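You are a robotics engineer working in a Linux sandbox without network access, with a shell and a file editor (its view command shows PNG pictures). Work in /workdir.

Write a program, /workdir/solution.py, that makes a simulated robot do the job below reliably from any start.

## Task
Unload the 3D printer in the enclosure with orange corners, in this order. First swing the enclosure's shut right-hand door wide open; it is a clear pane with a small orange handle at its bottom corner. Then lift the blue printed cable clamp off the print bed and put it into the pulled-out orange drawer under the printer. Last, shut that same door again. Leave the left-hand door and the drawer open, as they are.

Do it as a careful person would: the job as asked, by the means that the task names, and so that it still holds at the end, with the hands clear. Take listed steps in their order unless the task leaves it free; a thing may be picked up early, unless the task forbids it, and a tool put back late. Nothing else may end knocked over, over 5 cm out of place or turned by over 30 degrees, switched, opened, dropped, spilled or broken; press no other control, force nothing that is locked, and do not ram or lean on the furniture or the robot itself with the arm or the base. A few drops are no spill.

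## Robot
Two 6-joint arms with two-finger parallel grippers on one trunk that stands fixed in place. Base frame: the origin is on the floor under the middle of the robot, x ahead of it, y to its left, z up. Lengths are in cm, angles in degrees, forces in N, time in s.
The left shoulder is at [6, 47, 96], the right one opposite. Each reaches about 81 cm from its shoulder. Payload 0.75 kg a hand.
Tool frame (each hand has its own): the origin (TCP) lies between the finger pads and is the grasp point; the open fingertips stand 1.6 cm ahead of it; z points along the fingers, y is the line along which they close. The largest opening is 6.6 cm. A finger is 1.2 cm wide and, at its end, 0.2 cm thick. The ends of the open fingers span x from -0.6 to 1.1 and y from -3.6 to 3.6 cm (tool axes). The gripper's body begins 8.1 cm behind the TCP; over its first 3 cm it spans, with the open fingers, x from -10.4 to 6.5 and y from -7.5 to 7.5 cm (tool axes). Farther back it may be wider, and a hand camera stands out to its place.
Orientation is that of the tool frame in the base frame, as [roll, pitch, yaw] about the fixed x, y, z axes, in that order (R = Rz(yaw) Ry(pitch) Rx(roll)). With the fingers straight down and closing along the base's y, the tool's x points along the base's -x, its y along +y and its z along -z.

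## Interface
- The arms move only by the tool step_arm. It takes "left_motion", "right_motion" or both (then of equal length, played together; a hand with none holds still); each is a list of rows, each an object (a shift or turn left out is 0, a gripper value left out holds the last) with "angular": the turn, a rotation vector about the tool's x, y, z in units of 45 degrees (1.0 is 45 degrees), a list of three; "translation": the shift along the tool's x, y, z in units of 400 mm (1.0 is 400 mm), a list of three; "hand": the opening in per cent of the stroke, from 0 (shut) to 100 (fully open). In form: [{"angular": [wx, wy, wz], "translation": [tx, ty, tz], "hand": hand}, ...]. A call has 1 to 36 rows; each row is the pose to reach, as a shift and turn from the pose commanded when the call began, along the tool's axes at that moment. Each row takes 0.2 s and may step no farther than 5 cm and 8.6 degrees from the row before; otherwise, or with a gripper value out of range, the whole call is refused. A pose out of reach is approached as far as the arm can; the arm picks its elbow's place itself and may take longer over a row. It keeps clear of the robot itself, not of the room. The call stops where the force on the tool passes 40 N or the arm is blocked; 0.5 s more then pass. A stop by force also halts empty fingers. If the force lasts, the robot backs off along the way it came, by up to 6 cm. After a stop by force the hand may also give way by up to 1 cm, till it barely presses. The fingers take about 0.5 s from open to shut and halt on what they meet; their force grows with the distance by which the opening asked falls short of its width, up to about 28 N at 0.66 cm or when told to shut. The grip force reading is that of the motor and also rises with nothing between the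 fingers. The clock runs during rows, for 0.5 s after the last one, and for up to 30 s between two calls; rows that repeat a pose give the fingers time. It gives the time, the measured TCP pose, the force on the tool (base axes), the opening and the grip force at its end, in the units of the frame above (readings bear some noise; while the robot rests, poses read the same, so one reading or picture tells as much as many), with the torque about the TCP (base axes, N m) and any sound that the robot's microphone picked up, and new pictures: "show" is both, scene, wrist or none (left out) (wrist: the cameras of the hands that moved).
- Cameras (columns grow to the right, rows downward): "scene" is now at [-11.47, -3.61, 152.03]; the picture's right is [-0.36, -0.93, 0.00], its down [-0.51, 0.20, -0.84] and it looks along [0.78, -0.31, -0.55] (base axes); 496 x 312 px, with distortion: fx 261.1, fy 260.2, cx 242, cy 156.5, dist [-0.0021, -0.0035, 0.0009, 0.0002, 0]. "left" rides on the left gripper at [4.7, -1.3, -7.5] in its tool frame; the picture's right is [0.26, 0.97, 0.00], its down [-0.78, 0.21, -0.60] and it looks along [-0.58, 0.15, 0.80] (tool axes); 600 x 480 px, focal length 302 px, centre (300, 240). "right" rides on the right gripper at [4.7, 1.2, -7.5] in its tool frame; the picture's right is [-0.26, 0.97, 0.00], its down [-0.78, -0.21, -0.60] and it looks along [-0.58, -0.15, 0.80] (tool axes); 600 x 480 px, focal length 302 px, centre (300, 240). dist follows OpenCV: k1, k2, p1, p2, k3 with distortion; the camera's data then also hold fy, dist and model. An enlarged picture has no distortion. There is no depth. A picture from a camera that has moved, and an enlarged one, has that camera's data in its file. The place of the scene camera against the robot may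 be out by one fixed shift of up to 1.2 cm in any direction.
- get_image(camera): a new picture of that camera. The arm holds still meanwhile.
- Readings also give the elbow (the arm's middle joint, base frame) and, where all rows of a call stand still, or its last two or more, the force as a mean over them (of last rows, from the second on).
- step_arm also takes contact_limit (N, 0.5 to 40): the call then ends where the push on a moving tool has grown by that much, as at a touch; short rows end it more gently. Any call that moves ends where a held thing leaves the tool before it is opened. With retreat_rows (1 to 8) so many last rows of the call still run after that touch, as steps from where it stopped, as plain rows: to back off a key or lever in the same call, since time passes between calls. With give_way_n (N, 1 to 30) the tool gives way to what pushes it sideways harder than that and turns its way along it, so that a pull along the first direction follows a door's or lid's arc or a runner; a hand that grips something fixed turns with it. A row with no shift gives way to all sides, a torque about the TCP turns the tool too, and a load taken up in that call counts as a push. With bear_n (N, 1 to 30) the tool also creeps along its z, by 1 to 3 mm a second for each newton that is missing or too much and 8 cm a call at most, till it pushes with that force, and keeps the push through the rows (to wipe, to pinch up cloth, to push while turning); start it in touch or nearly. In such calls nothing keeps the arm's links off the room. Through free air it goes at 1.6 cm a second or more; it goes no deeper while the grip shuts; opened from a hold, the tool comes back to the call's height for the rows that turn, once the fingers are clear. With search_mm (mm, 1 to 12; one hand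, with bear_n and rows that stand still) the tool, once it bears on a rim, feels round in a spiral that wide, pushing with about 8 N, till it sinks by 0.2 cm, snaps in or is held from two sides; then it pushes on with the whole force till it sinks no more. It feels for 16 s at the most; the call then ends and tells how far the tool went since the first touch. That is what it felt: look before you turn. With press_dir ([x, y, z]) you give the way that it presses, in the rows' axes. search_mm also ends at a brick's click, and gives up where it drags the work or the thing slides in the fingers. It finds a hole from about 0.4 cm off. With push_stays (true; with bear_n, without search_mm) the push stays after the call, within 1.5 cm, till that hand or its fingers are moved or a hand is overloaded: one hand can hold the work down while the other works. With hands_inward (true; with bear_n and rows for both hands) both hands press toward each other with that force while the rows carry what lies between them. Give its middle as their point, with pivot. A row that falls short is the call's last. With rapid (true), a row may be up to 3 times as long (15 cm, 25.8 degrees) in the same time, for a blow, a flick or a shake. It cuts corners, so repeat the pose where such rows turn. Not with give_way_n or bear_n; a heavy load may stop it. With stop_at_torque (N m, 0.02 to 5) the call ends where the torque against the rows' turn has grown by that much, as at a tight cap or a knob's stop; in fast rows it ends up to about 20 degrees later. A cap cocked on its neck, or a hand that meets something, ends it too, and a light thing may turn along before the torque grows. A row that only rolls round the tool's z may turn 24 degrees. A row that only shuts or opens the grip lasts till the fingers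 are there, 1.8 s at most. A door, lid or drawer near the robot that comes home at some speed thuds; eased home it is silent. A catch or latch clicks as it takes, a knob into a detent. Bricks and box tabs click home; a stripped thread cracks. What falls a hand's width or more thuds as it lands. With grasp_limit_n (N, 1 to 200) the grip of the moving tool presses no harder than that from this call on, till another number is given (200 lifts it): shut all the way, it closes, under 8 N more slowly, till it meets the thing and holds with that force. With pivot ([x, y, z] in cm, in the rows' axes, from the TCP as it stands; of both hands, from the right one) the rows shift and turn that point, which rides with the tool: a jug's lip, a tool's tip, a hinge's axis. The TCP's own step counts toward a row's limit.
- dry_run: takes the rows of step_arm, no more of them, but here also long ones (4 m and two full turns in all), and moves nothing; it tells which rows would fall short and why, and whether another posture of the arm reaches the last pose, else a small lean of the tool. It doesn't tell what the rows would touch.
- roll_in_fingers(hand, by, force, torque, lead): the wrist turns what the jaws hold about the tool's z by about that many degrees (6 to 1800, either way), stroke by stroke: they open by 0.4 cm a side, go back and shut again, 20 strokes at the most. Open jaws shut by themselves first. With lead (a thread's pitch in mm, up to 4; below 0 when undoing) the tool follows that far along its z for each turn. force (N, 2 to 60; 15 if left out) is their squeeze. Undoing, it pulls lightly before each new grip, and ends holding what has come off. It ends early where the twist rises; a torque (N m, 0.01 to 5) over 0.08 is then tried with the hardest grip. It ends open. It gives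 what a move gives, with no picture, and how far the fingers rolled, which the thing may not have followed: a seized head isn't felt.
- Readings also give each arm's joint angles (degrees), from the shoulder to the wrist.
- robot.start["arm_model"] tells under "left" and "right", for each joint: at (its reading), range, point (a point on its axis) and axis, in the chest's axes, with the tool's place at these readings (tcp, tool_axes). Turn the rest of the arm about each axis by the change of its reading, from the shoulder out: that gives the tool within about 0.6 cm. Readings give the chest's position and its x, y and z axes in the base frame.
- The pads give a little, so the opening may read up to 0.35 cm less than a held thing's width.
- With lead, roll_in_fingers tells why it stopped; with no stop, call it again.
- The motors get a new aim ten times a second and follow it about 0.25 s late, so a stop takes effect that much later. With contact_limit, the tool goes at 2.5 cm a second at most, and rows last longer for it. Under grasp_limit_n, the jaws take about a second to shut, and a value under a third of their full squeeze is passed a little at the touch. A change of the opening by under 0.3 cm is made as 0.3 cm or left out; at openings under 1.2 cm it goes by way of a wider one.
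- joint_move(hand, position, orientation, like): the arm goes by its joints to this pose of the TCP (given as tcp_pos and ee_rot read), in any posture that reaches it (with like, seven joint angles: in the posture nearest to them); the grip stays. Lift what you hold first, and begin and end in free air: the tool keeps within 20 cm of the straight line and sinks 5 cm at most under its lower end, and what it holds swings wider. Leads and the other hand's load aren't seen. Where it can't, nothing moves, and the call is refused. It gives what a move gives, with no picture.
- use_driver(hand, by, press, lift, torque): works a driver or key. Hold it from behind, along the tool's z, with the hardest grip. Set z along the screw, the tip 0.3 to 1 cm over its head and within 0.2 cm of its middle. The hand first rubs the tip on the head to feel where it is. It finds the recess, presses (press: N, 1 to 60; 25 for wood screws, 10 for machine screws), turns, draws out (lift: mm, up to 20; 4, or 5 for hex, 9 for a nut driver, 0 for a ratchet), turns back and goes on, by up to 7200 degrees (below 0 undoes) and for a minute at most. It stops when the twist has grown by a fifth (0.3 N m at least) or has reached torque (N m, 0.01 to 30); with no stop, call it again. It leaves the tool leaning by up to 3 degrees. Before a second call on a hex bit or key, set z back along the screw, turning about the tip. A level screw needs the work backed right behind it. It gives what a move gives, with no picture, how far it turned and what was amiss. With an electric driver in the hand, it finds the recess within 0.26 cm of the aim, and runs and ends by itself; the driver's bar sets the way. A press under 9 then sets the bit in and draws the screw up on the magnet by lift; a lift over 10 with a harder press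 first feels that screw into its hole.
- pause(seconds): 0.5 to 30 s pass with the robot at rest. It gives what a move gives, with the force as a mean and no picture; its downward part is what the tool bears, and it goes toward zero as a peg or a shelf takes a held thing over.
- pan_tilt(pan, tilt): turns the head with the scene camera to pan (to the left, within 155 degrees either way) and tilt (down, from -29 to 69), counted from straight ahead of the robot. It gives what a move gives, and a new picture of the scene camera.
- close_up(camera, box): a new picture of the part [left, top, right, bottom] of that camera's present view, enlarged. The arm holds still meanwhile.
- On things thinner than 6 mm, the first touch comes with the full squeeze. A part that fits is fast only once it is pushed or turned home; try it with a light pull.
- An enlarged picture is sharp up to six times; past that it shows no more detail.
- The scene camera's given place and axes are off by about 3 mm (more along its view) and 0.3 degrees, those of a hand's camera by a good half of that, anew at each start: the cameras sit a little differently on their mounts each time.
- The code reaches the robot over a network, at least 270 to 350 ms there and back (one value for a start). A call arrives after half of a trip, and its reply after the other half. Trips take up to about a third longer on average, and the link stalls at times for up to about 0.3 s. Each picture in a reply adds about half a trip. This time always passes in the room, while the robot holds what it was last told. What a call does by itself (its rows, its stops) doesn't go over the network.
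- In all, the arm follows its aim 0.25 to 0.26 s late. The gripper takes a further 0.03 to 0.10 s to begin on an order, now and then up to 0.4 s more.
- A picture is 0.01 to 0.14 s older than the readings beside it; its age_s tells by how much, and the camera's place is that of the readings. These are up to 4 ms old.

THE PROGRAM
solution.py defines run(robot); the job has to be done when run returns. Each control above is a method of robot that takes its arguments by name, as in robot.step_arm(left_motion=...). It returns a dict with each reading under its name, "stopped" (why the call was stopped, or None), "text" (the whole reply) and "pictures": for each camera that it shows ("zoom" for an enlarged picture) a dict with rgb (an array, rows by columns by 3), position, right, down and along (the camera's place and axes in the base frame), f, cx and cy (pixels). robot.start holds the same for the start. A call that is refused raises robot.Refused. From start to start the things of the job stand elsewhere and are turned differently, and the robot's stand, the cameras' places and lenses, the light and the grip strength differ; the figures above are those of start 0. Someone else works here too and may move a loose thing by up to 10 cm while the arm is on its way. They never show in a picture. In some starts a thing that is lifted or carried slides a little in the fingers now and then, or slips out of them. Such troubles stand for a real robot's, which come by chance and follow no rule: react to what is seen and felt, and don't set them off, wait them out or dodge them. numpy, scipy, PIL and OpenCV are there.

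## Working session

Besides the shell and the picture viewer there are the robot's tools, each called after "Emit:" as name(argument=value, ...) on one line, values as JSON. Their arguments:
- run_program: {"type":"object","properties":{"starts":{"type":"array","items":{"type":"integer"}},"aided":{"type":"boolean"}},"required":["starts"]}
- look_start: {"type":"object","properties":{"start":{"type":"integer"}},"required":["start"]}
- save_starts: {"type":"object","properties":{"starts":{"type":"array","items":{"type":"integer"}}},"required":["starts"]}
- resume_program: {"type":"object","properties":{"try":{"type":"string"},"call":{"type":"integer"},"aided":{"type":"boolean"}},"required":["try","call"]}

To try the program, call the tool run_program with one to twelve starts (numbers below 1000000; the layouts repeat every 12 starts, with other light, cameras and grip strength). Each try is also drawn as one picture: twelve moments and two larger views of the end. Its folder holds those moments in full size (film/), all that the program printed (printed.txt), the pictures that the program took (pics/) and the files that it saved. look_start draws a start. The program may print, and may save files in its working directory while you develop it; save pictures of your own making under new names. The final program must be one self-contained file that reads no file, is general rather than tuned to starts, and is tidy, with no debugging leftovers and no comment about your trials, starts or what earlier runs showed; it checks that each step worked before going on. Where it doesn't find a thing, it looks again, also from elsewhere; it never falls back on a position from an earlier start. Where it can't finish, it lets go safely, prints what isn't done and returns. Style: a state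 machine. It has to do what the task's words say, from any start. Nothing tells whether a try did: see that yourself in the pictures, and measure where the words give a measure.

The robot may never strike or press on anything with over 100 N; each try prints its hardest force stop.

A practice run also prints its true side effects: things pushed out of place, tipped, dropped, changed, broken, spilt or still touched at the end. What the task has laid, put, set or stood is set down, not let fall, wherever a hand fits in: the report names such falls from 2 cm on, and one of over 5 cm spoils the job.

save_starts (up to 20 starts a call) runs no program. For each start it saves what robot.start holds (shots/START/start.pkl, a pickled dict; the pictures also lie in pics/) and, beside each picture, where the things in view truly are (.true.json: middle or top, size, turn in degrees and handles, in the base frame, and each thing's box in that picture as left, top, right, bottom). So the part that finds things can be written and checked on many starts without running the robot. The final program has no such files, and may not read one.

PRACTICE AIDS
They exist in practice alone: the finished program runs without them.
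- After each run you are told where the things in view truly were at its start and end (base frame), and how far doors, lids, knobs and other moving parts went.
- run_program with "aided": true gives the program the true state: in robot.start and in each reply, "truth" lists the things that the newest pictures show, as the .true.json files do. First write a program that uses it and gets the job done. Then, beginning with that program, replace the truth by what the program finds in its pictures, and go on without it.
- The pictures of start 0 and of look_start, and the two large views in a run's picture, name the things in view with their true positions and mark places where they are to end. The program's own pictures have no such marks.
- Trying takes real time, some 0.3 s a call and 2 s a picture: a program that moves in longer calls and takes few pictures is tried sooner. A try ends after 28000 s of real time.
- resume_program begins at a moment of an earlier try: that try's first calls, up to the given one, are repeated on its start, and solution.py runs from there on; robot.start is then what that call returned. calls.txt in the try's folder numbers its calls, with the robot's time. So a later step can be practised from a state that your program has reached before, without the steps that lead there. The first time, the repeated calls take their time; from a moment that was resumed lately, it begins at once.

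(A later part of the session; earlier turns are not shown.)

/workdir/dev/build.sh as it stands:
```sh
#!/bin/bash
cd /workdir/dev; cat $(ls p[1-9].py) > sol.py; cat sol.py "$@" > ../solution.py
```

```bash
cd /workdir/dev; cat p2.py
```

```text
# -------------------------------------------------------------------------------------- seeing

PLAIN, ORANGE, TEAL, BLUE, HIDDEN = range(5)


class Solid:
    """A convex part of a model, with the colour it shows."""

    def __init__(self, points, colour):
        self.points, self.colour = np.array(points, float), colour
        hull = ConvexHull(self.points)
        self.facets = hull.equations
        self.planes = np.unique(np.round(hull.equations, 5), axis=0)
        self.edges = np.array([(corner[k - 1], corner[k - 2], i, j)
                               for i, corner in enumerate(hull.simplices)
                               for k, j in enumerate(hull.neighbors[i]) if i < j])

    def moved(self, rot, shift):
        other = copy.copy(self)
        other.points = self.points @ rot.T + shift
        other.facets, other.planes = (
            np.c_[p[:, :3] @ rot.T, p[:, 3] - p[:, :3] @ rot.T @ shift]
            for p in (self.facets, self.planes))
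        return other

    def rim(self, eye):
        """The ends of the edges that make its silhouette from the eye."""
        front = self.facets[:, :3] @ eye + self.facets[:, 3] > 0
        return self.points[self.edges[front[self.edges[:, 2]] != front[self.edges[:, 3]], :2]]

    def depth(self, eye, rays):
        slope = rays @ self.planes[:, :3].T
        slope[np.abs(slope) < 1e-9] = 1e-9
        t = -(self.planes[:, :3] @ eye + self.planes[:, 3]) / slope
        enter, leave = np.where(slope < 0, t, 0).max(1), np.where(slope > 0, t, 1e9).min(1)
        return np.where(enter < leave, enter, np.inf)


def block(colour, *box):
    return Solid(corners(*box), colour)


def moved(solids, rot=np.eye(3), shift=np.zeros(3)):
    return [solid.moved(rot, shift) for solid in solids]


def knob(colour, foot, radius, height):
    """A round control on the printer's sloping panel."""
    ring = turn(2, np.arange(0, 360, 30)) @ vec(radius, 0, 0)
    return Solid(np.r_[ring, ring + vec(0, 0, height)] @ turn(1, -45).T + foot, colour)


def drawer_solids(front, y0, y1):
    lip = [(x, y, z) for x, inset in ((front, 0), (front - 2, 1.25))
           for y in (y0 + inset, y1 - inset) for z in (-10.1, -10.0)]
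    return [block(ORANGE, front, front + 22, y0, y1, -10.05, -5.58), Solid(lip, ORANGE)]


LANDMARKS = [
    Solid([(s + lift, y, s - 0.23) for s in (1.78, 5.48) for y in (6.92, 12.88)
           for lift in (0, 0.02)], TEAL),                       # the printer's name plate
    knob(TEAL, vec(3.7, 28.0, 3.5), 1.03, 1.22),                # dial
    knob(ORANGE, vec(2.81, 15.8, 2.69), 0.77, 0.3),             # stop key
    *drawer_solids(0.25, 21.9, 38.34),                          # shut drawer
    block(ORANGE, 0.54, 5.6, -5.4, 0.0, -7.42, -4.88),          # corner pieces
    block(ORANGE, 0.54, 5.6, 44.2, 49.6, -7.42, -4.88),
    block(ORANGE, 0.54, 5.6, -5.4, 0.0, 0.0, 1.65),
    block(PLAIN, 0.49, 55.6, -5.4, 49.6, -4.88, -0.02),         # table top
    block(PLAIN, 0.7, 5.5, -5.3, -0.1, -40.0, 43.0),            # posts
    block(PLAIN, 0.7, 5.5, 44.3, 49.5, -40.0, -5.0),
    block(PLAIN, 4.8, 29.0, 6.9, 32.0, 6.3, BED_Z)]             # print bed
DRAWER = drawer_solids(0.0, 4.0, 20.58)                         # with its front at x = 0
DOOR = [
    block(ORANGE, -0.47, 0.24, 18.59, 21.79, 0.39, 1.76),       # the handle's block and tab
    Solid([(x, y, z) for x, y in ((-0.47, 18.96), (-0.47, 21.73), (-2.87, 20.54), (-2.87, 21.73))
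           for z in (0.43, 1.05)], ORANGE),
    block(ORANGE, -0.54, 0.24, -0.41, 5.02, 0.34, 2.32)]        # lower hinge
LEFT_DOOR = [Solid(solid.points * vec(1, -1, 1), solid.colour) for solid in DOOR]
CLAMP = [  # along x, standing on z = 0: its waist, its two ends and their four posts
    block(BLUE, -1.8, 1.8, -0.87, 0.87, 0.0, 1.1),
    *(Solid([(end * x, side * y, z) for x, y in ((1.6, 1.24), (3.25, 1.24), (3.47, 0.55))
             for side in (-1, 1) for z in (0.0, 1.1)], BLUE) for end in (-1, 1)),
    *(block(BLUE, x - 0.76, x + 0.76, y - 0.3, y + 0.3, 0.0, 1.83)
      for x in (-2.5, 2.5) for y in (-0.88, 0.88))]
FINGERS = [Solid([(x, side * y, z) for z, xs, ys in ((1.75, (-0.7, 1.2), (-0.15, 0.5)),
                                                     (-7.0, (-2.2, 2.3), (-0.15, 5.0)))
                  for x in xs for y in ys], HIDDEN) for side in (-1, 1)]


def door_at(angle):
    return moved(DOOR, turn(2, angle))


def left_door_at(angle):
    return moved(LEFT_DOOR, turn(2, -angle), LEFT_HINGE)


def drawer_at(front):
    return moved(DRAWER, shift=vec(front, 0, 0))


def clamp_at(pose):
    """The clamp at this x, y, height of its foot and direction of its length."""
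    return moved(CLAMP, turn(2, pose[3]), pose[:3])


class View:
    """A picture with its camera's pose, and what in it hides the scene."""

    def __init__(self, picture):
        self.focal = vec(picture["f"], picture.get("fy", picture["f"]))
        self.centre = vec(picture["cx"], picture["cy"])
        self.eye = np.array(picture["position"], float)
        axes = np.c_[picture["right"], picture["down"], picture["along"]]
        self.axes = Rotation.from_matrix(axes).as_matrix()
        self.covers = []
        self.rgb = np.ascontiguousarray(picture["rgb"])
        self.size = vec(*self.rgb.shape[1::-1])
        if picture.get("dist") is not None:
            lens = np.diag([*self.focal, 1.0])
            lens[:2, 2] = self.centre
            self.rgb = cv2.undistort(self.rgb, lens, np.array(picture["dist"], float))
        r, g, b = cv2.GaussianBlur(self.rgb.astype(np.float32), (0, 0), 0.8).transpose(2, 0, 1)
        self.tint = np.array([0 * r, r - 1.3 * g - 0.2 * b, (g + b) / 2 - 1.25 * r, b - g / 2 - r])
        brightness = np.maximum(np.maximum(r, g), b) + 20
        self.mask = np.clip((self.tint / brightness - 0.1) / 0.15, 0, 1)

    def moved(self, rot, shift):
        other = copy.copy(self)
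        other.eye, other.axes = rot @ self.eye + shift, rot @ self.axes
        other.covers = moved(self.covers, rot, shift)
        return other

    def project(self, points):
        local = (points - self.eye) @ self.axes
        return local[..., :2] / np.maximum(local[..., 2:], 1e-3) * self.focal + self.centre

    def inside(self, pixels, border=3):
        return ((pixels > border) & (pixels < self.size - 1 - border)).all(-1)

    def rays(self, pixels):
        return np.c_[(pixels - self.centre) / self.focal, np.ones(len(pixels))] @ self.axes.T

    def on_level(self, pixels, z):
        rays = self.rays(pixels)
        return self.eye + rays * (z - self.eye[2]) / rays[:, 2:]

    def cast(self, solids, pixels):
        """Which solid each pixel shows (len(solids) for none), its colour and its depth."""
        rays = self.rays(pixels)
        depth = np.array([s.depth(self.eye, rays) for s in solids] + [np.full(len(rays), 1e6)])
        which = depth.argmin(0)
        return which, np.array([s.colour for s in solids] + [PLAIN])[which], depth.min(0)

    @staticmethod
    def sample(layers, colours, pixels):
        layer = np.broadcast_to(colours, pixels.shape[:-1])
        return map_coordinates(layers, [layer, pixels[..., 1], pixels[..., 0]], order=1)


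def outline(view, solids, scenery=(), spacing=6):
    """Points on the visible colour boundaries that the solids should show.

    Gives the points, their pixels, the outward normals and the colours inside and outside.
    """
    owner, points, along = [np.zeros(0, int)], [np.zeros((0, 3))], [np.zeros((0, 3))]
    for k, solid in enumerate(solids):
        for ends in solid.rim(view.eye):
            count = int(min(80, np.linalg.norm(np.diff(view.project(ends), axis=0)) / spacing)) + 1
            points.append(ends[0] + np.outer((np.arange(count) + 0.5) / count, ends[1] - ends[0]))
            along.append(np.tile(ends[1] - ends[0], (count, 1)))
            owner.append(np.full(count, k))
    owner, points, along = (np.concatenate(a) for a in (owner, points, along))
    keep = ((points - view.eye) @ view.axes[:, 2] > 2) & view.inside(view.project(points))
    owner, points, along = owner[keep], points[keep], along[keep]
    pixels = view.project(points)
    normals = (view.project(points + 1e-4 * along) - pixels)[:, ::-1] * vec(1, -1)
    middles = np.array([solid.points.mean(0) for solid in solids])[owner]
    inward = view.project(points + 1e-3 * (middles - points)) - pixels
    normals *= (-np.sign((inward * normals).sum(1))
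                / (np.linalg.norm(normals, axis=1) + 1e-12))[:, None]
    everything = [*solids, *scenery, *view.covers]
    (_, deep, _), (shown, inner, _), (_, outer, _), (_, far, _) = (
        view.cast(everything, pixels + offset * normals) for offset in (-2.5, -0.3, 0.3, 2.5))
    keep = (shown == owner) & (deep == inner) & (far == outer) & (outer != inner)
    keep &= outer != HIDDEN
    return points[keep], pixels[keep], normals[keep], inner[keep], outer[keep]


def contrast(view, layers, boundary, offsets):
    """How much more of the inner colour than of the outer shows along the boundary's normals."""
    _, pixels, normals, inner, outer = boundary
    probes = pixels[:, None] + normals[:, None] * offsets[:, None]
    return view.sample(layers, inner[:, None], probes) - view.sample(layers, outer[:, None], probes)


def nearest_edges(view, boundary, reach):
    """How far along each normal the picture has its edge, and whether it has one."""
    offsets = np.arange(-reach - 3, reach + 3.1, 0.5)
    tint, mask = (contrast(view, layers, boundary, offsets) for layers in (view.tint, view.mask))
    drop, offsets = tint[:, 4:-8] - tint[:, 8:-4], offsets[6:-6]
    score = np.where(mask[:, :-12] - mask[:, 12:] > 0.5, np.maximum(drop, 0), 0)
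    score = score * np.exp(-0.5 * (offsets / reach) ** 2)
    peak = score.max(1)
    near = np.abs(offsets - offsets[score.argmax(1)][:, None]) <= 1.5
    weight = score * near * (score > 0.6 * peak[:, None])
    return weight @ offsets / (weight.sum(1) + 1e-9), peak > 3


def agreement(view, solids, scenery=(), slack=3.0):
    """How many of the solids' boundary points the picture bears out, and how many there are."""
    boundary = outline(view, solids, scenery, spacing=3)
    sides = contrast(view, view.mask, boundary, vec(-slack, slack))
    return (sides[:, 0] - sides[:, 1]).sum(), len(sides)


def picture_shift(view, solids, reach=80, cell=4):
    """The shift in pixels that best lays the solids' colours on the picture's."""
    width, height = (view.size // cell).astype(int)
    pad = reach // cell
    rows, columns = grid(range(-pad, height + pad), range(-pad, width + pad))
    pixels = (np.c_[columns, rows] + 0.5) * cell - 0.5
    expected, covered = (view.cast(some, pixels)[1].reshape(height + 2 * pad, -1)
                         for some in (solids, view.covers))
    score = 0
    for colour in {solid.colour for solid in solids} - {PLAIN}:
        pattern = (expected == colour).astype(np.float32)
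        pattern -= cv2.GaussianBlur(pattern, (0, 0), 5)
        seen = cv2.resize(view.mask[colour, :height * cell, :width * cell], (width, height),
                          interpolation=cv2.INTER_AREA) * (covered[pad:-pad, pad:-pad] != HIDDEN)
        score = score + cv2.matchTemplate(pattern, seen.astype(np.float32), cv2.TM_CCORR)
    row, column = np.unravel_index(score.argmax(), score.shape)
    return (pad - vec(column, row)) * cell


class Fit:
    """The small motion about a pivot that lays a model's outline on a picture.

    spread gives the expected size of the motion: three shifts, then three turns.
    """

    def __init__(self, view, solids, pivot, spread, scenery=(), search=True):
        self.pivot, self.motion = pivot, np.zeros(6)
        prior = np.diag(1 / np.array(spread, float) ** 2)
        self.information, self.support, self.share = prior, 0, 0.0
        points = outline(view, solids, scenery)[0]
        if len(points) < 10:
            return
        if search:
            slopes = self.slopes(view, points)[1].reshape(-1, 6)
            shift, weight = np.tile(picture_shift(view, solids), len(points)), 0.04 / len(points)
            self.motion = np.linalg.solve(weight * slopes.T @ slopes + prior,
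                                          weight * slopes.T @ shift)
        for reach in (20, 20, 14, 14, 9, 9, 6, 4, 3)[0 if search else 2:]:
            rot, shift = self.transform()
            boundary = outline(view, moved(solids, rot, shift), scenery)
            offsets, found = nearest_edges(view, boundary, reach)
            points, pixels, normals = (a[found] for a in boundary[:3])
            points, edges = (points - shift) @ rot, pixels + normals * offsets[found, None]
            scale = max(reach / 4, 1.0)
            for _ in range(4):
                pixels, slopes = self.slopes(view, points)
                miss = ((edges - pixels) * normals).sum(1)
                slopes = np.einsum("ij,ijk->ik", normals, slopes)
                weight = 1 / (1 + (miss / scale) ** 2) ** 2 / (8 * scale ** 2)
                self.information = slopes.T * weight @ slopes + prior
                self.motion = self.motion + np.linalg.solve(
                    self.information, slopes.T @ (weight * miss) - prior @ self.motion)
        self.support = int((np.abs(miss) < 1.5).sum())
        self.share = self.support / max(len(found), 1)

    def transform(self, motion=None):
        motion = self.motion if motion is None else motion
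        rot = from_rotvec(motion[3:])
        return rot, self.pivot - rot @ self.pivot + motion[:3]

    def inverse(self):
        rot, shift = self.transform()
        return rot.T, -rot.T @ shift

    def slopes(self, view, points):
        def pixels(motion):
            rot, shift = self.transform(motion)
            return view.project(points @ rot.T + shift)
        now = pixels(self.motion)
        return now, np.stack([(pixels(self.motion + 1e-3 * d) - now) / 1e-3 for d in np.eye(6)], -1)


def search_enclosure(view):
    """The enclosure's rough x, y, z and yaw in the base frame, from a whole scene picture."""
    marks = [  # colour, weight, box
        (TEAL, 2.0, (2.3, 2.3, 7.5, 12.3, 2.1, 2.1)), (TEAL, 1.0, (3.2, 3.2, 28, 28, 4.0, 4.0)),
        (ORANGE, 1.0, (-1.5, -0.3, 20, 21.3, 1.0, 1.0)), (ORANGE, 1.0, (0, 0, -4, 4, 1.0, 1.0)),
        (ORANGE, 1.5, (0.2, 0.2, 23, 37, -9, -6.5)), (ORANGE, 1.5, (-6, -3, 5, 19.5, -6, -6)),
        (ORANGE, 1.0, (0.5, 0.5, -4.5, -1, -6.5, -6)), (ORANGE, -2.0, (0.5, 0.5, 0, 16, -4, -2)),
        (ORANGE, -1.5, (0.5, 0.5, 24, 40, -4, -1)), (ORANGE, -1.0, (-9, -6, 24, 36, -9, -9))]
    layers = np.array([cv2.GaussianBlur(layer, (0, 0), 1.2) for layer in view.mask])
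    x, y = grid(np.arange(25, 85, 0.8), np.arange(-70, 45, 0.8))
    places, best = np.c_[x, y, np.full(len(x), TABLE_HEIGHT)], (-np.inf, None)
    for yaw in range(-30, 31, 3):
        score = 0
        for colour, weight, box in marks:
            points = np.unique(np.r_[corners(*box), [corners(*box).mean(0)]], axis=0)
            pixels = view.project(places[:, None] + points @ turn(2, yaw).T)
            score = score + weight * view.sample(layers, colour, pixels).mean(1)
        if score.max() > best[0]:
            best = score.max(), vec(*places[score.argmax()], yaw)
    return best[1]


def best_setting(view, model, settings, scenery, slack=4.0):
    """The setting of a moving part that the picture bears out best, or None if it bears out none."""
    scores = np.array([agreement(view, model(value), scenery, slack) for value in settings])
    top = scores[:, 0].argmax()
    if scores[top, 0] < max(8, 0.4 * scores[top, 1]):
        return None
    near = slice(max(top - 2, 0), top + 3)
    weight = np.maximum(scores[near, 0] - 0.8 * scores[top, 0], 0)
    return float(weight @ settings[near] / weight.sum())


def refine_door(view, angle, scenery):
    """The door's angle, from a picture and an estimate that is good to a few degrees."""
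    fit = Fit(view, door_at(angle), np.zeros(3), (0.05, 0.05, 0.1, 0.02, 0.02, 3), scenery, False)
    return angle + fit.motion[5] if fit.support >= 15 and fit.share > 0.5 else angle


def clamp_sightings(view, room):
    """Where the picture shows blue things of the clamp's size: their feet, the largest first."""
    blue = cv2.morphologyEx((view.mask[BLUE] > 0.5).astype(np.uint8), cv2.MORPH_CLOSE,
                            np.ones((5, 5)))
    _, _, stats, middles = cv2.connectedComponentsWithStats(blue)
    supports = [(BED_Z, 3.5, 30, 6, 33), (DRAWER_FLOOR_Z, room.drawer_front, 3, *DRAWER_Y),
                (0.0, 0, 45, -2, 46)]
    found = []
    for area, middle in zip(stats[1:, cv2.CC_STAT_AREA], middles[1:]):
        for level, x0, x1, y0, y1 in supports:
            x, y, z = point = view.on_level(middle[None], level + 0.9)[0]
            depth = (point - view.eye) @ view.axes[:, 2]
            size = area * depth ** 2 / view.focal.prod()
            if depth > 0 and x0 < x < x1 and y0 < y < y1:
                if 2 < size < 30:
                    found.append((size, x, y, level))
                break
    return [vec(*foot) for _, *foot in sorted(found, reverse=True)]


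def clamp_overlap(view, pose):
    """How well the clamp at this pose covers the blue round it in the picture, from 0 to 1."""
    drawn, covered = np.zeros((2, *view.mask.shape[1:]), np.uint8)
    for layer, solids in ((drawn, clamp_at(pose)), (covered, view.covers)):
        for solid in solids:
            pixels = np.clip(view.project(solid.points), -3000, 3000)
            cv2.fillConvexPoly(layer, cv2.convexHull(np.round(pixels).astype(np.int32)), 1)
    reach = int(np.sqrt(drawn.sum()) / 4) * 2 + 1
    counted = cv2.dilate(drawn, np.ones((reach, reach))) * (1 - covered)
    blue = view.mask[BLUE] * counted
    return (blue * drawn).sum() / (np.maximum(blue, drawn * counted).sum() + 50)


def clamp_pose(view, foot):
    """The pose of the clamp that the picture shows at about this place."""
    pose = max((vec(*foot, yaw) for yaw in range(0, 180, 10)), key=lambda p: clamp_overlap(view, p))
    return refine_clamp(view, pose, (0.7, 0.7, 0.05, 0.1, 0.1, 8), search=False)


def refine_clamp(view, pose, spread, search):
    return pose + Fit(view, clamp_at(pose), pose[:3], spread, search=search).motion[[0, 1, 2, 5]]


def drawer_contents(view, front):
    """Balls round what lies in the drawer: round things that rest on their thickest part."""
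    rows, columns = grid(range(int(view.size[1])), range(int(view.size[0])))
    pixels = np.c_[columns, rows]
    x, y, _ = view.on_level(pixels, -5.6).T
    inside = (x > front + 0.5) & (y > DRAWER_Y[0] + 0.5) & (y < DRAWER_Y[1] - 0.5)
    inside &= view.on_level(pixels, -4.9)[:, 0] < 0.2
    scale = np.linalg.norm(view.eye - vec(front / 2, 12, DRAWER_FLOOR_Z)) / view.focal.mean()
    orange = view.tint[ORANGE]
    floor = cv2.morphologyEx(orange, cv2.MORPH_CLOSE, np.ones((int(1.5 / scale),) * 2))
    foreign = (view.mask[ORANGE] < 0.3) | (orange < 0.45 * floor)
    foreign = (foreign & inside.reshape(foreign.shape)).astype(np.uint8)
    thickness = cv2.distanceTransform(foreign, cv2.DIST_L2, 5)
    things = cv2.connectedComponents(cv2.dilate(foreign, np.ones((9, 9))))[1]
    heights, balls = {}, []
    while thickness.max() * scale > 0.12 and len(balls) < 60:
        row, column = np.unravel_index(thickness.argmax(), thickness.shape)
        radius = thickness[row, column] * scale
        level = DRAWER_FLOOR_Z + heights.setdefault(things[row, column], radius)
        balls.append([*view.on_level(vec(column, row)[None], level)[0], radius])
        cv2.circle(thickness, (int(column), int(row)), int((radius + 0.6) / scale), 0, -1)
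    return np.array(balls).reshape(-1, 4)
```

```bash
cd /workdir/dev; ./build.sh dbg.py; python -c "import ast;ast.parse(open('../solution.py').read())"; awk 'length>100{print FILENAME":"FNR}' p[1-9].py
```

```text
p2.py:314
p5.py:75
p6.py:242
```

Emit:
run_program(starts=[9,10,11,1,2,3], aided=true)

```text
start 9: the program ran to its end; ended at 276 s after 98 calls; force stops 0; side effects: none; picture: runs/018_start9/film.png
truly, at the start (base frame, cm): orange enclosure right door middle [44.4, 16.1, 114.6], turned to 0.0 degrees (shut 0.0, open 130.0); blue cable clamp middle [58.8, 21.7, 100.5], turned -77.0 degrees; orange tool drawer middle [40.3, 17.6, 84.0], slid to 13.0 (shut 0.0, open 16.0); black enclosure left door middle [39.3, -26.1, 123.0], turned to 99.0 degrees (shut 0.0, open 130.0); orange enclosure left door middle [34.1, 52.4, 114.6], turned to 105.0 degrees (shut 0.0, open 130.0); black enclosure right door middle [49.0, -62.0, 123.0], turned to 0.0 degrees (shut 0.0, open 130.0); orange enclosure printer dial middle [47.7, 33.4, 96.9], turned to -50.0 degrees (shut -50.0, open 50.0); black enclosure printer dial middle [51.9, -44.8, 101.4], turned to -50.0 degrees (shut -50.0, open 50.0); orange enclosure printer start key middle [48.6, 21.2, 97.4], slid to -0.0 (shut 0.0, open 0.2); orange enclosure printer stop key middle [47.1, 21.2, 95.8], slid to -0.0 (shut 0.0, open 0.2); black enclosure printer stop key middle [51.3, -57.0, 100.3], slid to -0.0 (shut 0.0, open 0.2); black enclosure printer start key middle [52.8, -57.0, 101.9], slid to -0.0 (shut 0.0, open 0.2); black enclosure power button middle [48.6, -25.0, 102.6], slid to -0.0 (shut 0.0, open 0.3); orange enclosure power button middle [44.0, 52.7, 97.9], slid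 to -0.0 (shut 0.0, open 0.3); textured steel sheet middle [60.2, 24.9, 99.5], turned -90.0 degrees; orange enclosure print bed middle [61.0, 24.9, 98.9], slid to -15.0 (shut -15.0, open 5.0)
truly, at the end (base frame, cm): orange enclosure right door middle [44.4, 16.1, 114.6], turned to -0.0 degrees (shut 0.0, open 130.0); blue cable clamp middle [38.5, 20.5, 84.0], turned -25.0 degrees; orange tool drawer middle [40.3, 17.6, 84.0], slid to 13.0 (shut 0.0, open 16.0); orange enclosure left door middle [34.1, 52.4, 114.6], turned to 105.0 degrees (shut 0.0, open 130.0); orange enclosure power button middle [44.0, 52.7, 97.9], slid to -0.0 (shut 0.0, open 0.3); black enclosure left door middle [39.3, -26.1, 123.0], turned to 99.0 degrees (shut 0.0, open 130.0); black enclosure printer dial middle [51.9, -44.8, 101.4], turned to -50.0 degrees (shut -50.0, open 50.0); orange enclosure printer dial middle [47.7, 33.4, 96.9], turned to -50.0 degrees (shut -50.0, open 50.0); black enclosure right door middle [49.0, -62.0, 123.0], turned to 0.0 degrees (shut 0.0, open 130.0); black enclosure printer stop key middle [51.3, -57.0, 100.3], slid to -0.0 (shut 0.0, open 0.2); black enclosure printer start key middle [52.8, -57.0, 101.9], slid to -0.0 (shut 0.0, open 0.2); black enclosure power button middle [48.6, -25.0, 102.6], slid to -0.0 (shut 0.0, open 0.3); hex key middle [36.0, 17.8, 83.3], turned -86.0 degrees; orange nozzle drawer middle [53.3, 35.5, 84.0], slid to 0.0 (shut 0.0, open 16.0); stubby screwdriver middle [42.5, 17.8, 84.7], turned -95.0 degrees
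truly, parts that move: orange enclosure right door turns from 0 (shut) to 130 (open) degrees: 0 at the start, 0 to 129.1 on the way, -0 at the end; orange tool drawer slides from 0 (shut) to 160 (open) mm: 130 at the start, 130 to 130 on the way, 130 at the end; black enclosure left door turns from 0 (shut) to 130 (open) degrees: 99 at the start, 99 to 99 on the way, 99 at the end; orange enclosure left door turns from 0 (shut) to 130 (open) degrees: 105 at the start, 105 to 105 on the way, 105 at the end; black enclosure right door turns from 0 (shut) to 130 (open) degrees: 0 at the start, 0 to 0 on the way, 0 at the end; orange enclosure printer dial turns from -50 (shut) to 50 (open) degrees: -50 at the start, -50 to -50 on the way, -50 at the end; black enclosure printer dial turns from -50 (shut) to 50 (open) degrees: -50 at the start, -50 to -50 on the way, -50 at the end; orange enclosure printer start key slides from 0 (shut) to 2 (open) mm: -0 at the start, -0 to -0 on the way, -0 at the end
127 Setback in PICK_CLAMP: the clamp is no longer where it was
275 Done: the clamp is in the drawer and the door is shut.

start 10: the program ran to its end; ended at 242 s after 89 calls; force stops 0; side effects: none; picture: runs/018_start10/film.png
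truly, at the start (base frame, cm): orange enclosure right door middle [44.4, 16.1, 114.6], turned to 0.0 degrees (shut 0.0, open 130.0); blue cable clamp middle [55.4, 23.9, 100.5], turned 64.0 degrees; orange tool drawer middle [40.3, 17.6, 84.0], slid to 13.0 (shut 0.0, open 16.0); orange enclosure left door middle [34.1, 52.4, 114.6], turned to 105.0 degrees (shut 0.0, open 130.0); black enclosure left door middle [39.3, -26.1, 123.0], turned to 99.0 degrees (shut 0.0, open 130.0); black enclosure right door middle [49.0, -62.0, 123.0], turned to 0.0 degrees (shut 0.0, open 130.0); black enclosure printer dial middle [51.9, -44.8, 101.4], turned to -50.0 degrees (shut -50.0, open 50.0); orange enclosure printer dial middle [47.7, 33.4, 96.9], turned to -50.0 degrees (shut -50.0, open 50.0); black enclosure printer stop key middle [51.3, -57.0, 100.3], slid to -0.0 (shut 0.0, open 0.2); black enclosure printer start key middle [52.8, -57.0, 101.9], slid to -0.0 (shut 0.0, open 0.2); orange enclosure printer start key middle [48.6, 21.2, 97.4], slid to -0.0 (shut 0.0, open 0.2); orange enclosure printer stop key middle [47.1, 21.2, 95.8], slid to -0.0 (shut 0.0, open 0.2); black enclosure power button middle [48.6, -25.0, 102.6], slid to -0.0 (shut 0.0, open 0.3); orange enclosure power button middle [44.0, 52.7, 97.9], slid to -0.0 (shut 0.0, open 0.3); hex key middle [36.0, 17.8, 83.3], turned -86.0 degrees; stubby screwdriver middle [42.5, 17.8, 84.7], turned -95.0 degrees
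truly, at the end (base frame, cm): orange enclosure right door middle [44.4, 16.1, 114.6], turned to 0.0 degrees (shut 0.0, open 130.0); blue cable clamp middle [38.3, 16.4, 84.0], turned 26.0 degrees; orange tool drawer middle [40.3, 17.6, 84.0], slid to 13.01 (shut 0.0, open 16.0); orange enclosure left door middle [34.1, 52.4, 114.6], turned to 105.0 degrees (shut 0.0, open 130.0); orange enclosure power button middle [44.0, 52.7, 97.9], slid to -0.0 (shut 0.0, open 0.3); black enclosure left door middle [39.3, -26.1, 123.0], turned to 99.0 degrees (shut 0.0, open 130.0); black enclosure printer dial middle [51.9, -44.8, 101.4], turned to -50.0 degrees (shut -50.0, open 50.0); black enclosure right door middle [49.0, -62.0, 123.0], turned to 0.0 degrees (shut 0.0, open 130.0); black enclosure printer stop key middle [51.3, -57.0, 100.3], slid to -0.0 (shut 0.0, open 0.2); orange enclosure printer dial middle [47.7, 33.4, 96.9], turned to -50.0 degrees (shut -50.0, open 50.0); black enclosure printer start key middle [52.8, -57.0, 101.9], slid to -0.0 (shut 0.0, open 0.2); black enclosure power button middle [48.6, -25.0, 102.6], slid to -0.0 (shut 0.0, open 0.3); hex key middle [36.0, 17.8, 83.3], turned -86.0 degrees
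truly, parts that move: orange enclosure right door turns from 0 (shut) to 130 (open) degrees: 0 at the start, 0 to 129.8 on the way, 0 at the end; orange tool drawer slides from 0 (shut) to 160 (open) mm: 130 at the start, 130 to 130.1 on the way, 130.1 at the end; orange enclosure left door turns from 0 (shut) to 130 (open) degrees: 105 at the start, 105 to 105 on the way, 105 at the end; black enclosure left door turns from 0 (shut) to 130 (open) degrees: 99 at the start, 99 to 99 on the way, 99 at the end; black enclosure right door turns from 0 (shut) to 130 (open) degrees: 0 at the start, 0 to 0 on the way, 0 at the end; black enclosure printer dial turns from -50 (shut) to 50 (open) degrees: -50 at the start, -50 to -50 on the way, -50 at the end; orange enclosure printer dial turns from -50 (shut) to 50 (open) degrees: -50 at the start, -50 to -50 on the way, -50 at the end; black enclosure printer stop key slides from 0 (shut) to 2 (open) mm: -0 at the start, -0 to -0 on the way, -0 at the end
241 Done: the clamp is in the drawer and the door is shut.

start 11: the program ran to its end; ended at 136 s after 70 calls; force stops 0; side effects: none; picture: runs/018_start11/film.png
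truly, at the start (base frame, cm): orange enclosure right door middle [44.4, -13.9, 114.6], turned to 0.0 degrees (shut 0.0, open 130.0); blue cable clamp middle [58.7, -2.8, 100.5], turned -90.0 degrees; orange tool drawer middle [40.3, -12.4, 84.0], slid to 13.0 (shut 0.0, open 16.0); orange enclosure left door middle [34.1, 22.4, 114.6], turned to 105.0 degrees (shut 0.0, open 130.0); black enclosure left door middle [39.3, -56.1, 123.0], turned to 99.0 degrees (shut 0.0, open 130.0); orange enclosure power button middle [44.0, 22.7, 97.9], slid to -0.0 (shut 0.0, open 0.3); black enclosure power button middle [48.6, -55.0, 102.6], slid to -0.0 (shut 0.0, open 0.3); hex key middle [36.0, -12.2, 83.3], turned -86.0 degrees; pink nozzle label middle [51.4, -52.4, 136.6], turned -90.0 degrees; stubby screwdriver middle [42.5, -12.2, 84.7], turned -95.0 degrees; orange enclosure printer dial middle [47.7, 3.4, 96.9], turned to -50.0 degrees (shut -50.0, open 50.0); textured steel sheet middle [60.2, -5.1, 99.5], turned -90.0 degrees; orange enclosure print bed middle [61.0, -5.1, 98.9], slid to -15.0 (shut -15.0, open 5.0); filament feed tube middle [70.3, -20.2, 129.8]; orange enclosure print head middle [70.8, -12.8, 125.2], slid to 7.8 (shut -11.0, open 11.0)
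truly, at the end (base frame, cm): orange enclosure right door middle [36.1, -31.4, 114.6], turned to 129.4 degrees (shut 0.0, open 130.0); blue cable clamp middle [58.7, -2.8, 100.5], turned -90.0 degrees; orange tool drawer middle [40.3, -12.4, 84.0], slid to 13.0 (shut 0.0, open 16.0); black enclosure left door middle [39.3, -56.1, 123.0], turned to 99.0 degrees (shut 0.0, open 130.0); orange enclosure left door middle [34.1, 22.4, 114.6], turned to 105.0 degrees (shut 0.0, open 130.0); black enclosure power button middle [48.6, -55.0, 102.6], slid to -0.0 (shut 0.0, open 0.3); orange enclosure power button middle [44.0, 22.7, 97.9], slid to -0.0 (shut 0.0, open 0.3); print spatula middle [52.3, -51.1, 85.2], turned -90.0 degrees; yellow pliers middle [60.0, -51.4, 92.1], turned -90.0 degrees
truly, parts that move: orange enclosure right door turns from 0 (shut) to 130 (open) degrees: 0 at the start, 0 to 129.4 on the way, 129.4 at the end; orange tool drawer slides from 0 (shut) to 160 (open) mm: 130 at the start, 130 to 130 on the way, 130 at the end; orange enclosure left door turns from 0 (shut) to 130 (open) degrees: 105 at the start, 105 to 105 on the way, 105 at the end; black enclosure left door turns from 0 (shut) to 130 (open) degrees: 99 at the start, 99 to 99 on the way, 99 at the end; orange enclosure power button slides from 0 (shut) to 3 (open) mm: -0 at the start, -0 to -0 on the way, -0 at the end; black enclosure power button slides from 0 (shut) to 3 (open) mm: -0 at the start, -0 to -0 on the way, -0 at the end; orange enclosure printer dial turns from -50 (shut) to 50 (open) degrees: -50 at the start, -50 to -50 on the way, -50 at the end; orange enclosure print bed slides from -150 (shut) to 50 (open) mm: -150 at the start, -150 to -150 on the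 way, -150 at the end
112 Setback in PICK_CLAMP: neither hand can get at the clamp
112 Setback in PICK_CLAMP: neither hand can get at the clamp
112 Setback in PICK_CLAMP: neither hand can get at the clamp
112 Setback in PICK_CLAMP: neither hand can get at the clamp
112 Setback in PICK_CLAMP: neither hand can get at the clamp
112 Setback in PICK_CLAMP: neither hand can get at the clamp
112 Setback in PICK_CLAMP: neither hand can get at the clamp
112 Not done: stowing the clamp, shutting the door

start 1: the program ran to its end; ended at 235 s after 87 calls; force stops 0; side effects: none; picture: runs/018_start1/film.png
truly, at the start (base frame, cm): orange enclosure right door middle [49.4, 21.1, 114.6], turned to 0.0 degrees (shut 0.0, open 130.0); blue cable clamp middle [63.2, 23.1, 100.5], turned -140.0 degrees; orange tool drawer middle [45.3, 22.6, 84.0], slid to 13.0 (shut 0.0, open 16.0); black enclosure right door middle [54.0, -57.0, 123.0], turned to 0.0 degrees (shut 0.0, open 130.0); orange enclosure left door middle [39.1, 57.4, 114.6], turned to 105.0 degrees (shut 0.0, open 130.0); black enclosure left door middle [44.3, -21.1, 123.0], turned to 99.0 degrees (shut 0.0, open 130.0); black enclosure printer stop key middle [56.3, -52.0, 100.3], slid to -0.0 (shut 0.0, open 0.2); black enclosure printer dial middle [56.9, -39.8, 101.4], turned to -50.0 degrees (shut -50.0, open 50.0); black enclosure printer start key middle [57.8, -52.0, 101.9], slid to -0.0 (shut 0.0, open 0.2); orange enclosure printer stop key middle [52.1, 26.2, 95.8], slid to -0.0 (shut 0.0, open 0.2); orange enclosure printer dial middle [52.7, 38.4, 96.9], turned to -50.0 degrees (shut -50.0, open 50.0); orange enclosure printer start key middle [53.6, 26.2, 97.4],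 slid to -0.0 (shut 0.0, open 0.2); hex key middle [41.0, 22.8, 83.3], turned -86.0 degrees; black enclosure power button middle [53.6, -20.0, 102.6], slid to -0.0 (shut 0.0, open 0.3); stubby screwdriver middle [47.5, 22.8, 84.7], turned -95.0 degrees; orange enclosure power button middle [49.0, 57.7, 97.9], slid to -0.0 (shut 0.0, open 0.3)
truly, at the end (base frame, cm): orange enclosure right door middle [49.4, 21.1, 114.6], turned to -0.0 degrees (shut 0.0, open 130.0); blue cable clamp middle [42.6, 22.9, 84.0], turned -163.0 degrees; orange tool drawer middle [44.9, 22.6, 84.0], slid to 13.45 (shut 0.0, open 16.0); orange enclosure left door middle [39.1, 57.4, 114.6], turned to 105.0 degrees (shut 0.0, open 130.0); orange enclosure power button middle [49.0, 57.7, 97.9], slid to -0.0 (shut 0.0, open 0.3); black enclosure left door middle [44.3, -21.1, 123.0], turned to 99.0 degrees (shut 0.0, open 130.0); black enclosure right door middle [54.0, -57.0, 123.0], turned to 0.0 degrees (shut 0.0, open 130.0); orange enclosure printer dial middle [52.7, 38.4, 96.9], turned to -50.0 degrees (shut -50.0, open 50.0); black enclosure printer stop key middle [56.3, -52.0, 100.3], slid to -0.0 (shut 0.0, open 0.2); black enclosure printer dial middle [56.9, -39.8, 101.4], turned to -50.0 degrees (shut -50.0, open 50.0); black enclosure printer start key middle [57.8, -52.0, 101.9], slid to -0.0 (shut 0.0, open 0.2); hex key middle [40.7, 22.8, 83.3], turned -86.0 degrees; black enclosure power button middle [53.6, -20.0, 102.6], slid to -0.0 (shut 0.0, open 0.3)
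truly, parts that move: orange enclosure right door turns from 0 (shut) to 130 (open) degrees: 0 at the start, 0 to 127.9 on the way, -0 at the end; orange tool drawer slides from 0 (shut) to 160 (open) mm: 130 at the start, 130 to 134.5 on the way, 134.5 at the end; black enclosure right door turns from 0 (shut) to 130 (open) degrees: 0 at the start, 0 to 0 on the way, 0 at the end; orange enclosure left door turns from 0 (shut) to 130 (open) degrees: 105 at the start, 105 to 105 on the way, 105 at the end; black enclosure left door turns from 0 (shut) to 130 (open) degrees: 99 at the start, 99 to 99 on the way, 99 at the end; black enclosure printer stop key slides from 0 (shut) to 2 (open) mm: -0 at the start, -0 to -0 on the way, -0 at the end; black enclosure printer dial turns from -50 (shut) to 50 (open) degrees: -50 at the start, -50 to -50 on the way, -50 at the end; black enclosure printer start key slides from 0 (shut) to 2 (open) mm: -0 at the start, -0 to -0 on the way, -0 at the end
234 Done: the clamp is in the drawer and the door is shut.

start 2: the program ran to its end; ended at 251 s after 87 calls; force stops 0; side effects: none; picture: runs/018_start2/film.png
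truly, at the start (base frame, cm): orange enclosure right door middle [49.4, -8.9, 114.6], turned to 0.0 degrees (shut 0.0, open 130.0); blue cable clamp middle [58.0, 8.4, 100.5], turned -108.0 degrees; orange tool drawer middle [45.3, -7.4, 84.0], slid to 13.0 (shut 0.0, open 16.0); orange enclosure left door middle [39.1, 27.4, 114.6], turned to 105.0 degrees (shut 0.0, open 130.0); orange enclosure printer dial middle [52.7, 8.4, 96.9], turned to -50.0 degrees (shut -50.0, open 50.0); orange enclosure printer stop key middle [52.1, -3.8, 95.8], slid to -0.0 (shut 0.0, open 0.2); orange enclosure printer start key middle [53.6, -3.8, 97.4], slid to -0.0 (shut 0.0, open 0.2); orange enclosure power button middle [49.0, 27.7, 97.9], slid to -0.0 (shut 0.0, open 0.3); black enclosure left door middle [44.3, -51.1, 123.0], turned to 99.0 degrees (shut 0.0, open 130.0); hex key middle [41.0, -7.2, 83.3], turned -86.0 degrees; stubby screwdriver middle [47.5, -7.2, 84.7], turned -95.0 degrees; black enclosure power button middle [53.6, -50.0, 102.6], slid to -0.0 (shut 0.0, open 0.3); pink nozzle label middle [56.4, -47.4, 136.6], turned -90.0 degrees; textured steel sheet middle [65.2, -0.1, 99.5], turned -90.0 degrees; orange enclosure print bed middle [66.0, -0.1, 98.9], slid to -15.0 (shut -15.0, open 5.0)
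truly, at the end (base frame, cm): orange enclosure right door middle [49.4, -8.9, 114.6], turned to -0.0 degrees (shut 0.0, open 130.0); blue cable clamp middle [43.3, -6.6, 84.0], turned -162.0 degrees; orange tool drawer middle [45.3, -7.4, 84.0], slid to 13.0 (shut 0.0, open 16.0); black enclosure left door middle [44.3, -51.1, 123.0], turned to 99.0 degrees (shut 0.0, open 130.0); orange enclosure left door middle [39.1, 27.4, 114.6], turned to 105.0 degrees (shut 0.0, open 130.0); black enclosure power button middle [53.6, -50.0, 102.6], slid to -0.0 (shut 0.0, open 0.3); orange enclosure power button middle [49.0, 27.7, 97.9], slid to -0.0 (shut 0.0, open 0.3); pink nozzle label middle [56.4, -47.4, 136.6], turned -90.0 degrees; black enclosure printer dial middle [56.8, -69.8, 101.4], turned to -50.0 degrees (shut -50.0, open 50.0)
truly, parts that move: orange enclosure right door turns from 0 (shut) to 130 (open) degrees: 0 at the start, 0 to 126.8 on the way, -0 at the end; orange tool drawer slides from 0 (shut) to 160 (open) mm: 130 at the start, 130 to 130 on the way, 130 at the end; orange enclosure left door turns from 0 (shut) to 130 (open) degrees: 105 at the start, 105 to 105 on the way, 105 at the end; orange enclosure printer dial turns from -50 (shut) to 50 (open) degrees: -50 at the start, -50 to -50 on the way, -50 at the end; orange enclosure printer stop key slides from 0 (shut) to 2 (open) mm: -0 at the start, -0 to -0 on the way, -0 at the end; orange enclosure printer start key slides from 0 (shut) to 2 (open) mm: -0 at the start, -0 to -0 on the way, -0 at the end; orange enclosure power button slides from 0 (shut) to 3 (open) mm: -0 at the start, -0 to -0 on the way, -0 at the end; black enclosure left door turns from 0 (shut) to 130 (open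) degrees: 99 at the start, 99 to 99 on the way, 99 at the end
250 Done: the clamp is in the drawer and the door is shut.

start 3: the program ran to its end; ended at 227 s after 82 calls; force stops 0; side effects: none; picture: runs/018_start3/film.png
truly, at the start (base frame, cm): orange enclosure right door middle [49.4, -8.9, 114.6], turned to 0.0 degrees (shut 0.0, open 130.0); blue cable clamp middle [58.9, -4.6, 100.5], turned -43.0 degrees; orange tool drawer middle [45.3, -7.4, 84.0], slid to 13.0 (shut 0.0, open 16.0); orange enclosure left door middle [39.1, 27.4, 114.6], turned to 105.0 degrees (shut 0.0, open 130.0); orange enclosure power button middle [49.0, 27.7, 97.9], slid to -0.0 (shut 0.0, open 0.3); black enclosure left door middle [44.3, -51.1, 123.0], turned to 99.0 degrees (shut 0.0, open 130.0); hex key middle [41.0, -7.2, 83.3], turned -86.0 degrees; stubby screwdriver middle [47.5, -7.2, 84.7], turned -95.0 degrees; black enclosure power button middle [53.6, -50.0, 102.6], slid to -0.0 (shut 0.0, open 0.3); pink nozzle label middle [56.4, -47.4, 136.6], turned -90.0 degrees; orange enclosure printer dial middle [52.7, 8.4, 96.9], turned to -50.0 degrees (shut -50.0, open 50.0)
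truly, at the end (base frame, cm): orange enclosure right door middle [49.4, -8.9, 114.6], turned to -0.0 degrees (shut 0.0, open 130.0); blue cable clamp middle [43.3, -4.3, 84.0], turned -25.0 degrees; orange tool drawer middle [45.3, -7.4, 84.0], slid to 13.0 (shut 0.0, open 16.0); black enclosure left door middle [44.3, -51.1, 123.0], turned to 99.0 degrees (shut 0.0, open 130.0); orange enclosure left door middle [39.1, 27.4, 114.6], turned to 105.0 degrees (shut 0.0, open 130.0); black enclosure power button middle [53.6, -50.0, 102.6], slid to -0.0 (shut 0.0, open 0.3); orange enclosure power button middle [49.0, 27.7, 97.9], slid to -0.0 (shut 0.0, open 0.3); black enclosure printer dial middle [56.9, -69.8, 101.4], turned to -50.0 degrees (shut -50.0, open 50.0)
truly, parts that move: orange enclosure right door turns from 0 (shut) to 130 (open) degrees: 0 at the start, 0 to 126.6 on the way, -0 at the end; orange tool drawer slides from 0 (shut) to 160 (open) mm: 130 at the start, 130 to 130 on the way, 130 at the end; orange enclosure left door turns from 0 (shut) to 130 (open) degrees: 105 at the start, 105 to 105 on the way, 105 at the end; orange enclosure power button slides from 0 (shut) to 3 (open) mm: -0 at the start, -0 to -0 on the way, -0 at the end; black enclosure left door turns from 0 (shut) to 130 (open) degrees: 99 at the start, 99 to 99 on the way, 99 at the end; black enclosure power button slides from 0 (shut) to 3 (open) mm: -0 at the start, -0 to -0 on the way, -0 at the end; orange enclosure printer dial turns from -50 (shut) to 50 (open) degrees: -50 at the start, -50 to -50 on the way, -50 at the end; black enclosure printer dial turns from -50 (shut) to 50 (open) degrees: -50 at the start, -50 to -50 on the way, -50 at the end
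226 Done: the clamp is in the drawer and the door is shut.
```

```bash
cd /workdir/runs; grep -n -A14 "FIND_CLAMP" 018_start11/log.txt | head -40; grep -n "calib\|setting" 018_start11/log.txt | head -20; echo; grep -n -B12 -A3 MOVED 018_start1/log.txt | cut -c1-260
```

```text
57:  112 == FIND_CLAMP  TRUE clamp [14.3 21.8  7.5] yaw 0 tilt 0 door 129.4
58-  112   sightings 15 [array([35.76,  1.22,  0.  ]), array([6.11, 9.3 , 0.  ]), array([13.77, 21.84,  6.5 ]), array([36.64, 37.27,  0.  ])]
59-  112   fit 16 [-0.23 -0.24 -0.    0.    0.    0.81] 11 0.08
60-  112   clamp [35.76  1.22  0.   40.  ] -> [35.53  0.98 -0.   40.81] overlap 0.55 -> 0.57  TRUE clamp [14.3 21.8  7.5] yaw 0 tilt 0 door 129.4
61-  112   setting 17 -12.95
62-  112 == PICK_CLAMP  TRUE clamp [14.3 21.8  7.5] yaw 0 tilt 0 door 129.4
63-  112   grasp left score -inf gap -inf skew -48 dip 20
64-  112   grasp right score -inf gap -5.3 skew -48 dip 20
65-  112 PRINT Setback in PICK_CLAMP: neither hand can get at the clamp
66-  112 == RECOVER  TRUE clamp [14.3 21.8  7.5] yaw 0 tilt 0 door 129.4
67-  112   grip 6.6 -> 6.6 
68-  112   setting 18 128.77
69-  112   fit 19 [-0.    0.   -0.02  0.   -0.   -0.21] 37 0.73
70-  112   door 128.6  TRUE clamp [14.3 21.8  7.5] yaw 0 tilt 0 door 129.4
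71:  112 == FIND_CLAMP  TRUE clamp [14.3 21.8  7.5] yaw 0 tilt 0 door 129.4
72-  112   sightings 20 [array([35.71,  1.23,  0.  ]), array([6.18, 9.24, 0.  ]), array([13.76, 21.84,  6.5 ]), array([36.63, 37.24,  0.  ])]
73-  112   fit 21 [-0.2  -0.15 -0.    0.   -0.    0.22] 9 0.07
74-  112   clamp [35.71  1.23  0.   40.  ] -> [35.51  1.08 -0.   40.22] overlap 0.55 -> 0.56  TRUE clamp [14.3 21.8  7.5] yaw 0 tilt 0 door 129.4
75-  112   setting 22 -12.96
76-  112 == PICK_CLAMP  TRUE clamp [14.3 21.8  7.5] yaw 0 tilt 0 door 129.4
77-  112   grasp left score -inf gap -inf skew -48 dip 20
78-  112   grasp right score -inf gap -5.4 skew -48 dip 20
79-  112 PRINT Setback in PICK_CLAMP: neither hand can get at the clamp
80-  112 == RECOVER  TRUE clamp [14.3 21.8  7.5] yaw 0 tilt 0 door 129.4
81-  112   grip 6.6 -> 6.6 
82-  112   setting 23 128.83
83-  112   fit 24 [-0.    0.   -0.02  0.   -0.   -0.24] 37 0.73
84-  112   door 128.6  TRUE clamp [14.3 21.8  7.5] yaw 0 tilt 0 door 129.4
85:  112 == FIND_CLAMP  TRUE clamp [14.3 21.8  7.5] yaw 0 tilt 0 door 129.4
86-  112   sightings 25 [array([35.77,  1.22,  0.  ]), array([6.1 , 9.28, 0.  ]), array([13.78, 21.85,  6.5 ]), array([36.65, 37.25,  0.  ])]
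87-  112   fit 26 [-0.06  0.03 -0.    0.    0.    0.01] 7 0.05
88-  112   clamp [35.77  1.22  0.   30.  ] -> [35.71  1.25 -0.   30.01] overlap 0.55 -> 0.55  TRUE clamp [14.3 21.8  7.5] yaw 0 tilt 0 door 129.4
89-  112   setting 27 -12.96
90-  112 == PICK_CLAMP  TRUE clamp [14.3 21.8  7.5] yaw 0 tilt 0 door 129.4
91-  112   grasp left score -inf gap -inf skew -48 dip 20
92-  112   grasp right score -inf gap -inf skew -48 dip 20
93-  112 PRINT Setback in PICK_CLAMP: neither hand can get at the clamp
94-  112 == RECOVER  TRUE clamp [14.3 21.8  7.5] yaw 0 tilt 0 door 129.4
95-  112   grip 6.6 -> 6.6 
96-  112   setting 28 128.83
3:    2   setting 1 104.45
9:   10   setting 3 104.38
10:   10   setting 4 -12.95
11:   10   setting 5 0.21
20:   20   calib site [ 44.49 -24.73  92.97   0.2 ] off [ 0.21 -0.28 -0.26 -0.23 -0.94  2.31] mount [ 0.03  0.02 -0.13 -0.02 -0.01  0.01] chi 3.9
25:   32   calib site [ 44.5  -24.87  92.89  -0.17] off [ 0.44 -0.37 -0.15 -0.22 -0.57  2.68] mount [ 0.08  0.05 -0.02 -0.01  0.03  0.03] chi 7.7
29:   35   calib site [ 44.49 -24.74  92.92  -0.3 ] off [ 0.47 -0.32 -0.18 -0.41 -0.73  2.75] mount [ 0.06  0.09  0.05  0.01 -0.01  0.01] chi 10.1
39:   68   setting 11 58.13
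54:  112   setting 13 128.75
61:  112   setting 17 -12.95
68:  112   setting 18 128.77
75:  112   setting 22 -12.96
82:  112   setting 23 128.83
89:  112   setting 27 -12.96
96:  112   setting 28 128.83
103:  112   setting 32 -12.95
110:  112   setting 33 128.78
117:  112   setting 37 -12.94
124:  112   setting 38 128.81
131:  112   setting 42 -12.95

82-  126   clamp [ 13.9   12.74   6.63 129.79] -> [ 13.81  12.75   6.64 130.41] overlap 0.87 -> 0.87  TRUE clamp [13.8 12.7  7.5] yaw -50 tilt 0 door 127.9
83-  128   l p=[12.32 14.8   8.44] miss=[ 0.06  0.22 -0.39] e=58 up=1 trim=[-0.04 -0.08 -0.02] F=[ 3. -1.  6.] w=4.99 T
84-  130   grip 0 -> 2.39 
85-  132   l p=[11.43 15.63 13.55] miss=[ 0.08 -0.01 -0.36] e=51 up=0 trim=[-0.07 -0.08  0.09] F=[ -3.  -1. -10.] w=2.39 
86-  132 == STOW_CLAMP  TRUE clamp [12.9 13.6 12.8] yaw -50 tilt 1 door 127.9
87-  132   route 11 len 65 gap 2.9 cpu 0.1
88-  136   l p=[-7.06 14.99 -1.14] miss=[-0.09 -0.04  0.07] e=115 up=1 trim=[ 0.02 -0.04  0.02] F=[3. 1. 7.] w=2.39 
89-  136   fit 23 [-0.1   0.19  0.16  0.39 -0.13  0.42] 56 0.54
90-  136   calib site [49.86 10.   93.05 -0.17] off [ 0.09  0.22 -0.16 -1.5  -2.04  2.68] mount [ 0.07  0.03 -0.   -0.02  0.13  0.11] chi 13.2
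91-  138   l p=[-6.98 15.07 -1.11] miss=[-0.01  0.04  0.1 ] e=115 up=0 trim=[ 0.04 -0.09 -0.01] F=[16. -6. -2.] w=2.39 
92-  141   l p=[-6.83 14.94 -6.68] miss=[ 0.14 -0.09  0.03] e=118 up=1 trim=[-0.09  0.01 -0.05] F=[5. 0. 6.] w=2.39 
93-  143   l p=[-6.98 15.02 -7.7 ] miss=[-0.01 -0.01  0.01] e=119 up=1 trim=[-0.09  0.01 -0.05] F=[ 4. -1.  7.] w=2.39 T
94:  145   grip 3.8 -> 3.75  MOVED orange tool drawer 13.0 -> 13.43 MOVED hex key [41.  22.8 83.3] -> [40.7 22.8 83.3] MOVED stubby screwdriver [47.5 22.8 84.7] -> [46.5 22.8 84.7]
95-  148   l p=[-7.19 14.95 -1.21] miss=[-0.22 -0.08  0.  ] e=115 up=0 trim=[ 0.13  0.1  -0.06] F=[ -1.   0. -12.] w=3.81 
96-  148 == FIND_CLAMP  TRUE clamp [-6.8 12.5 -9. ] yaw -73 tilt 0 door 127.9
97-  148   route 2 len 68 gap 3.1 cpu 0.0
```

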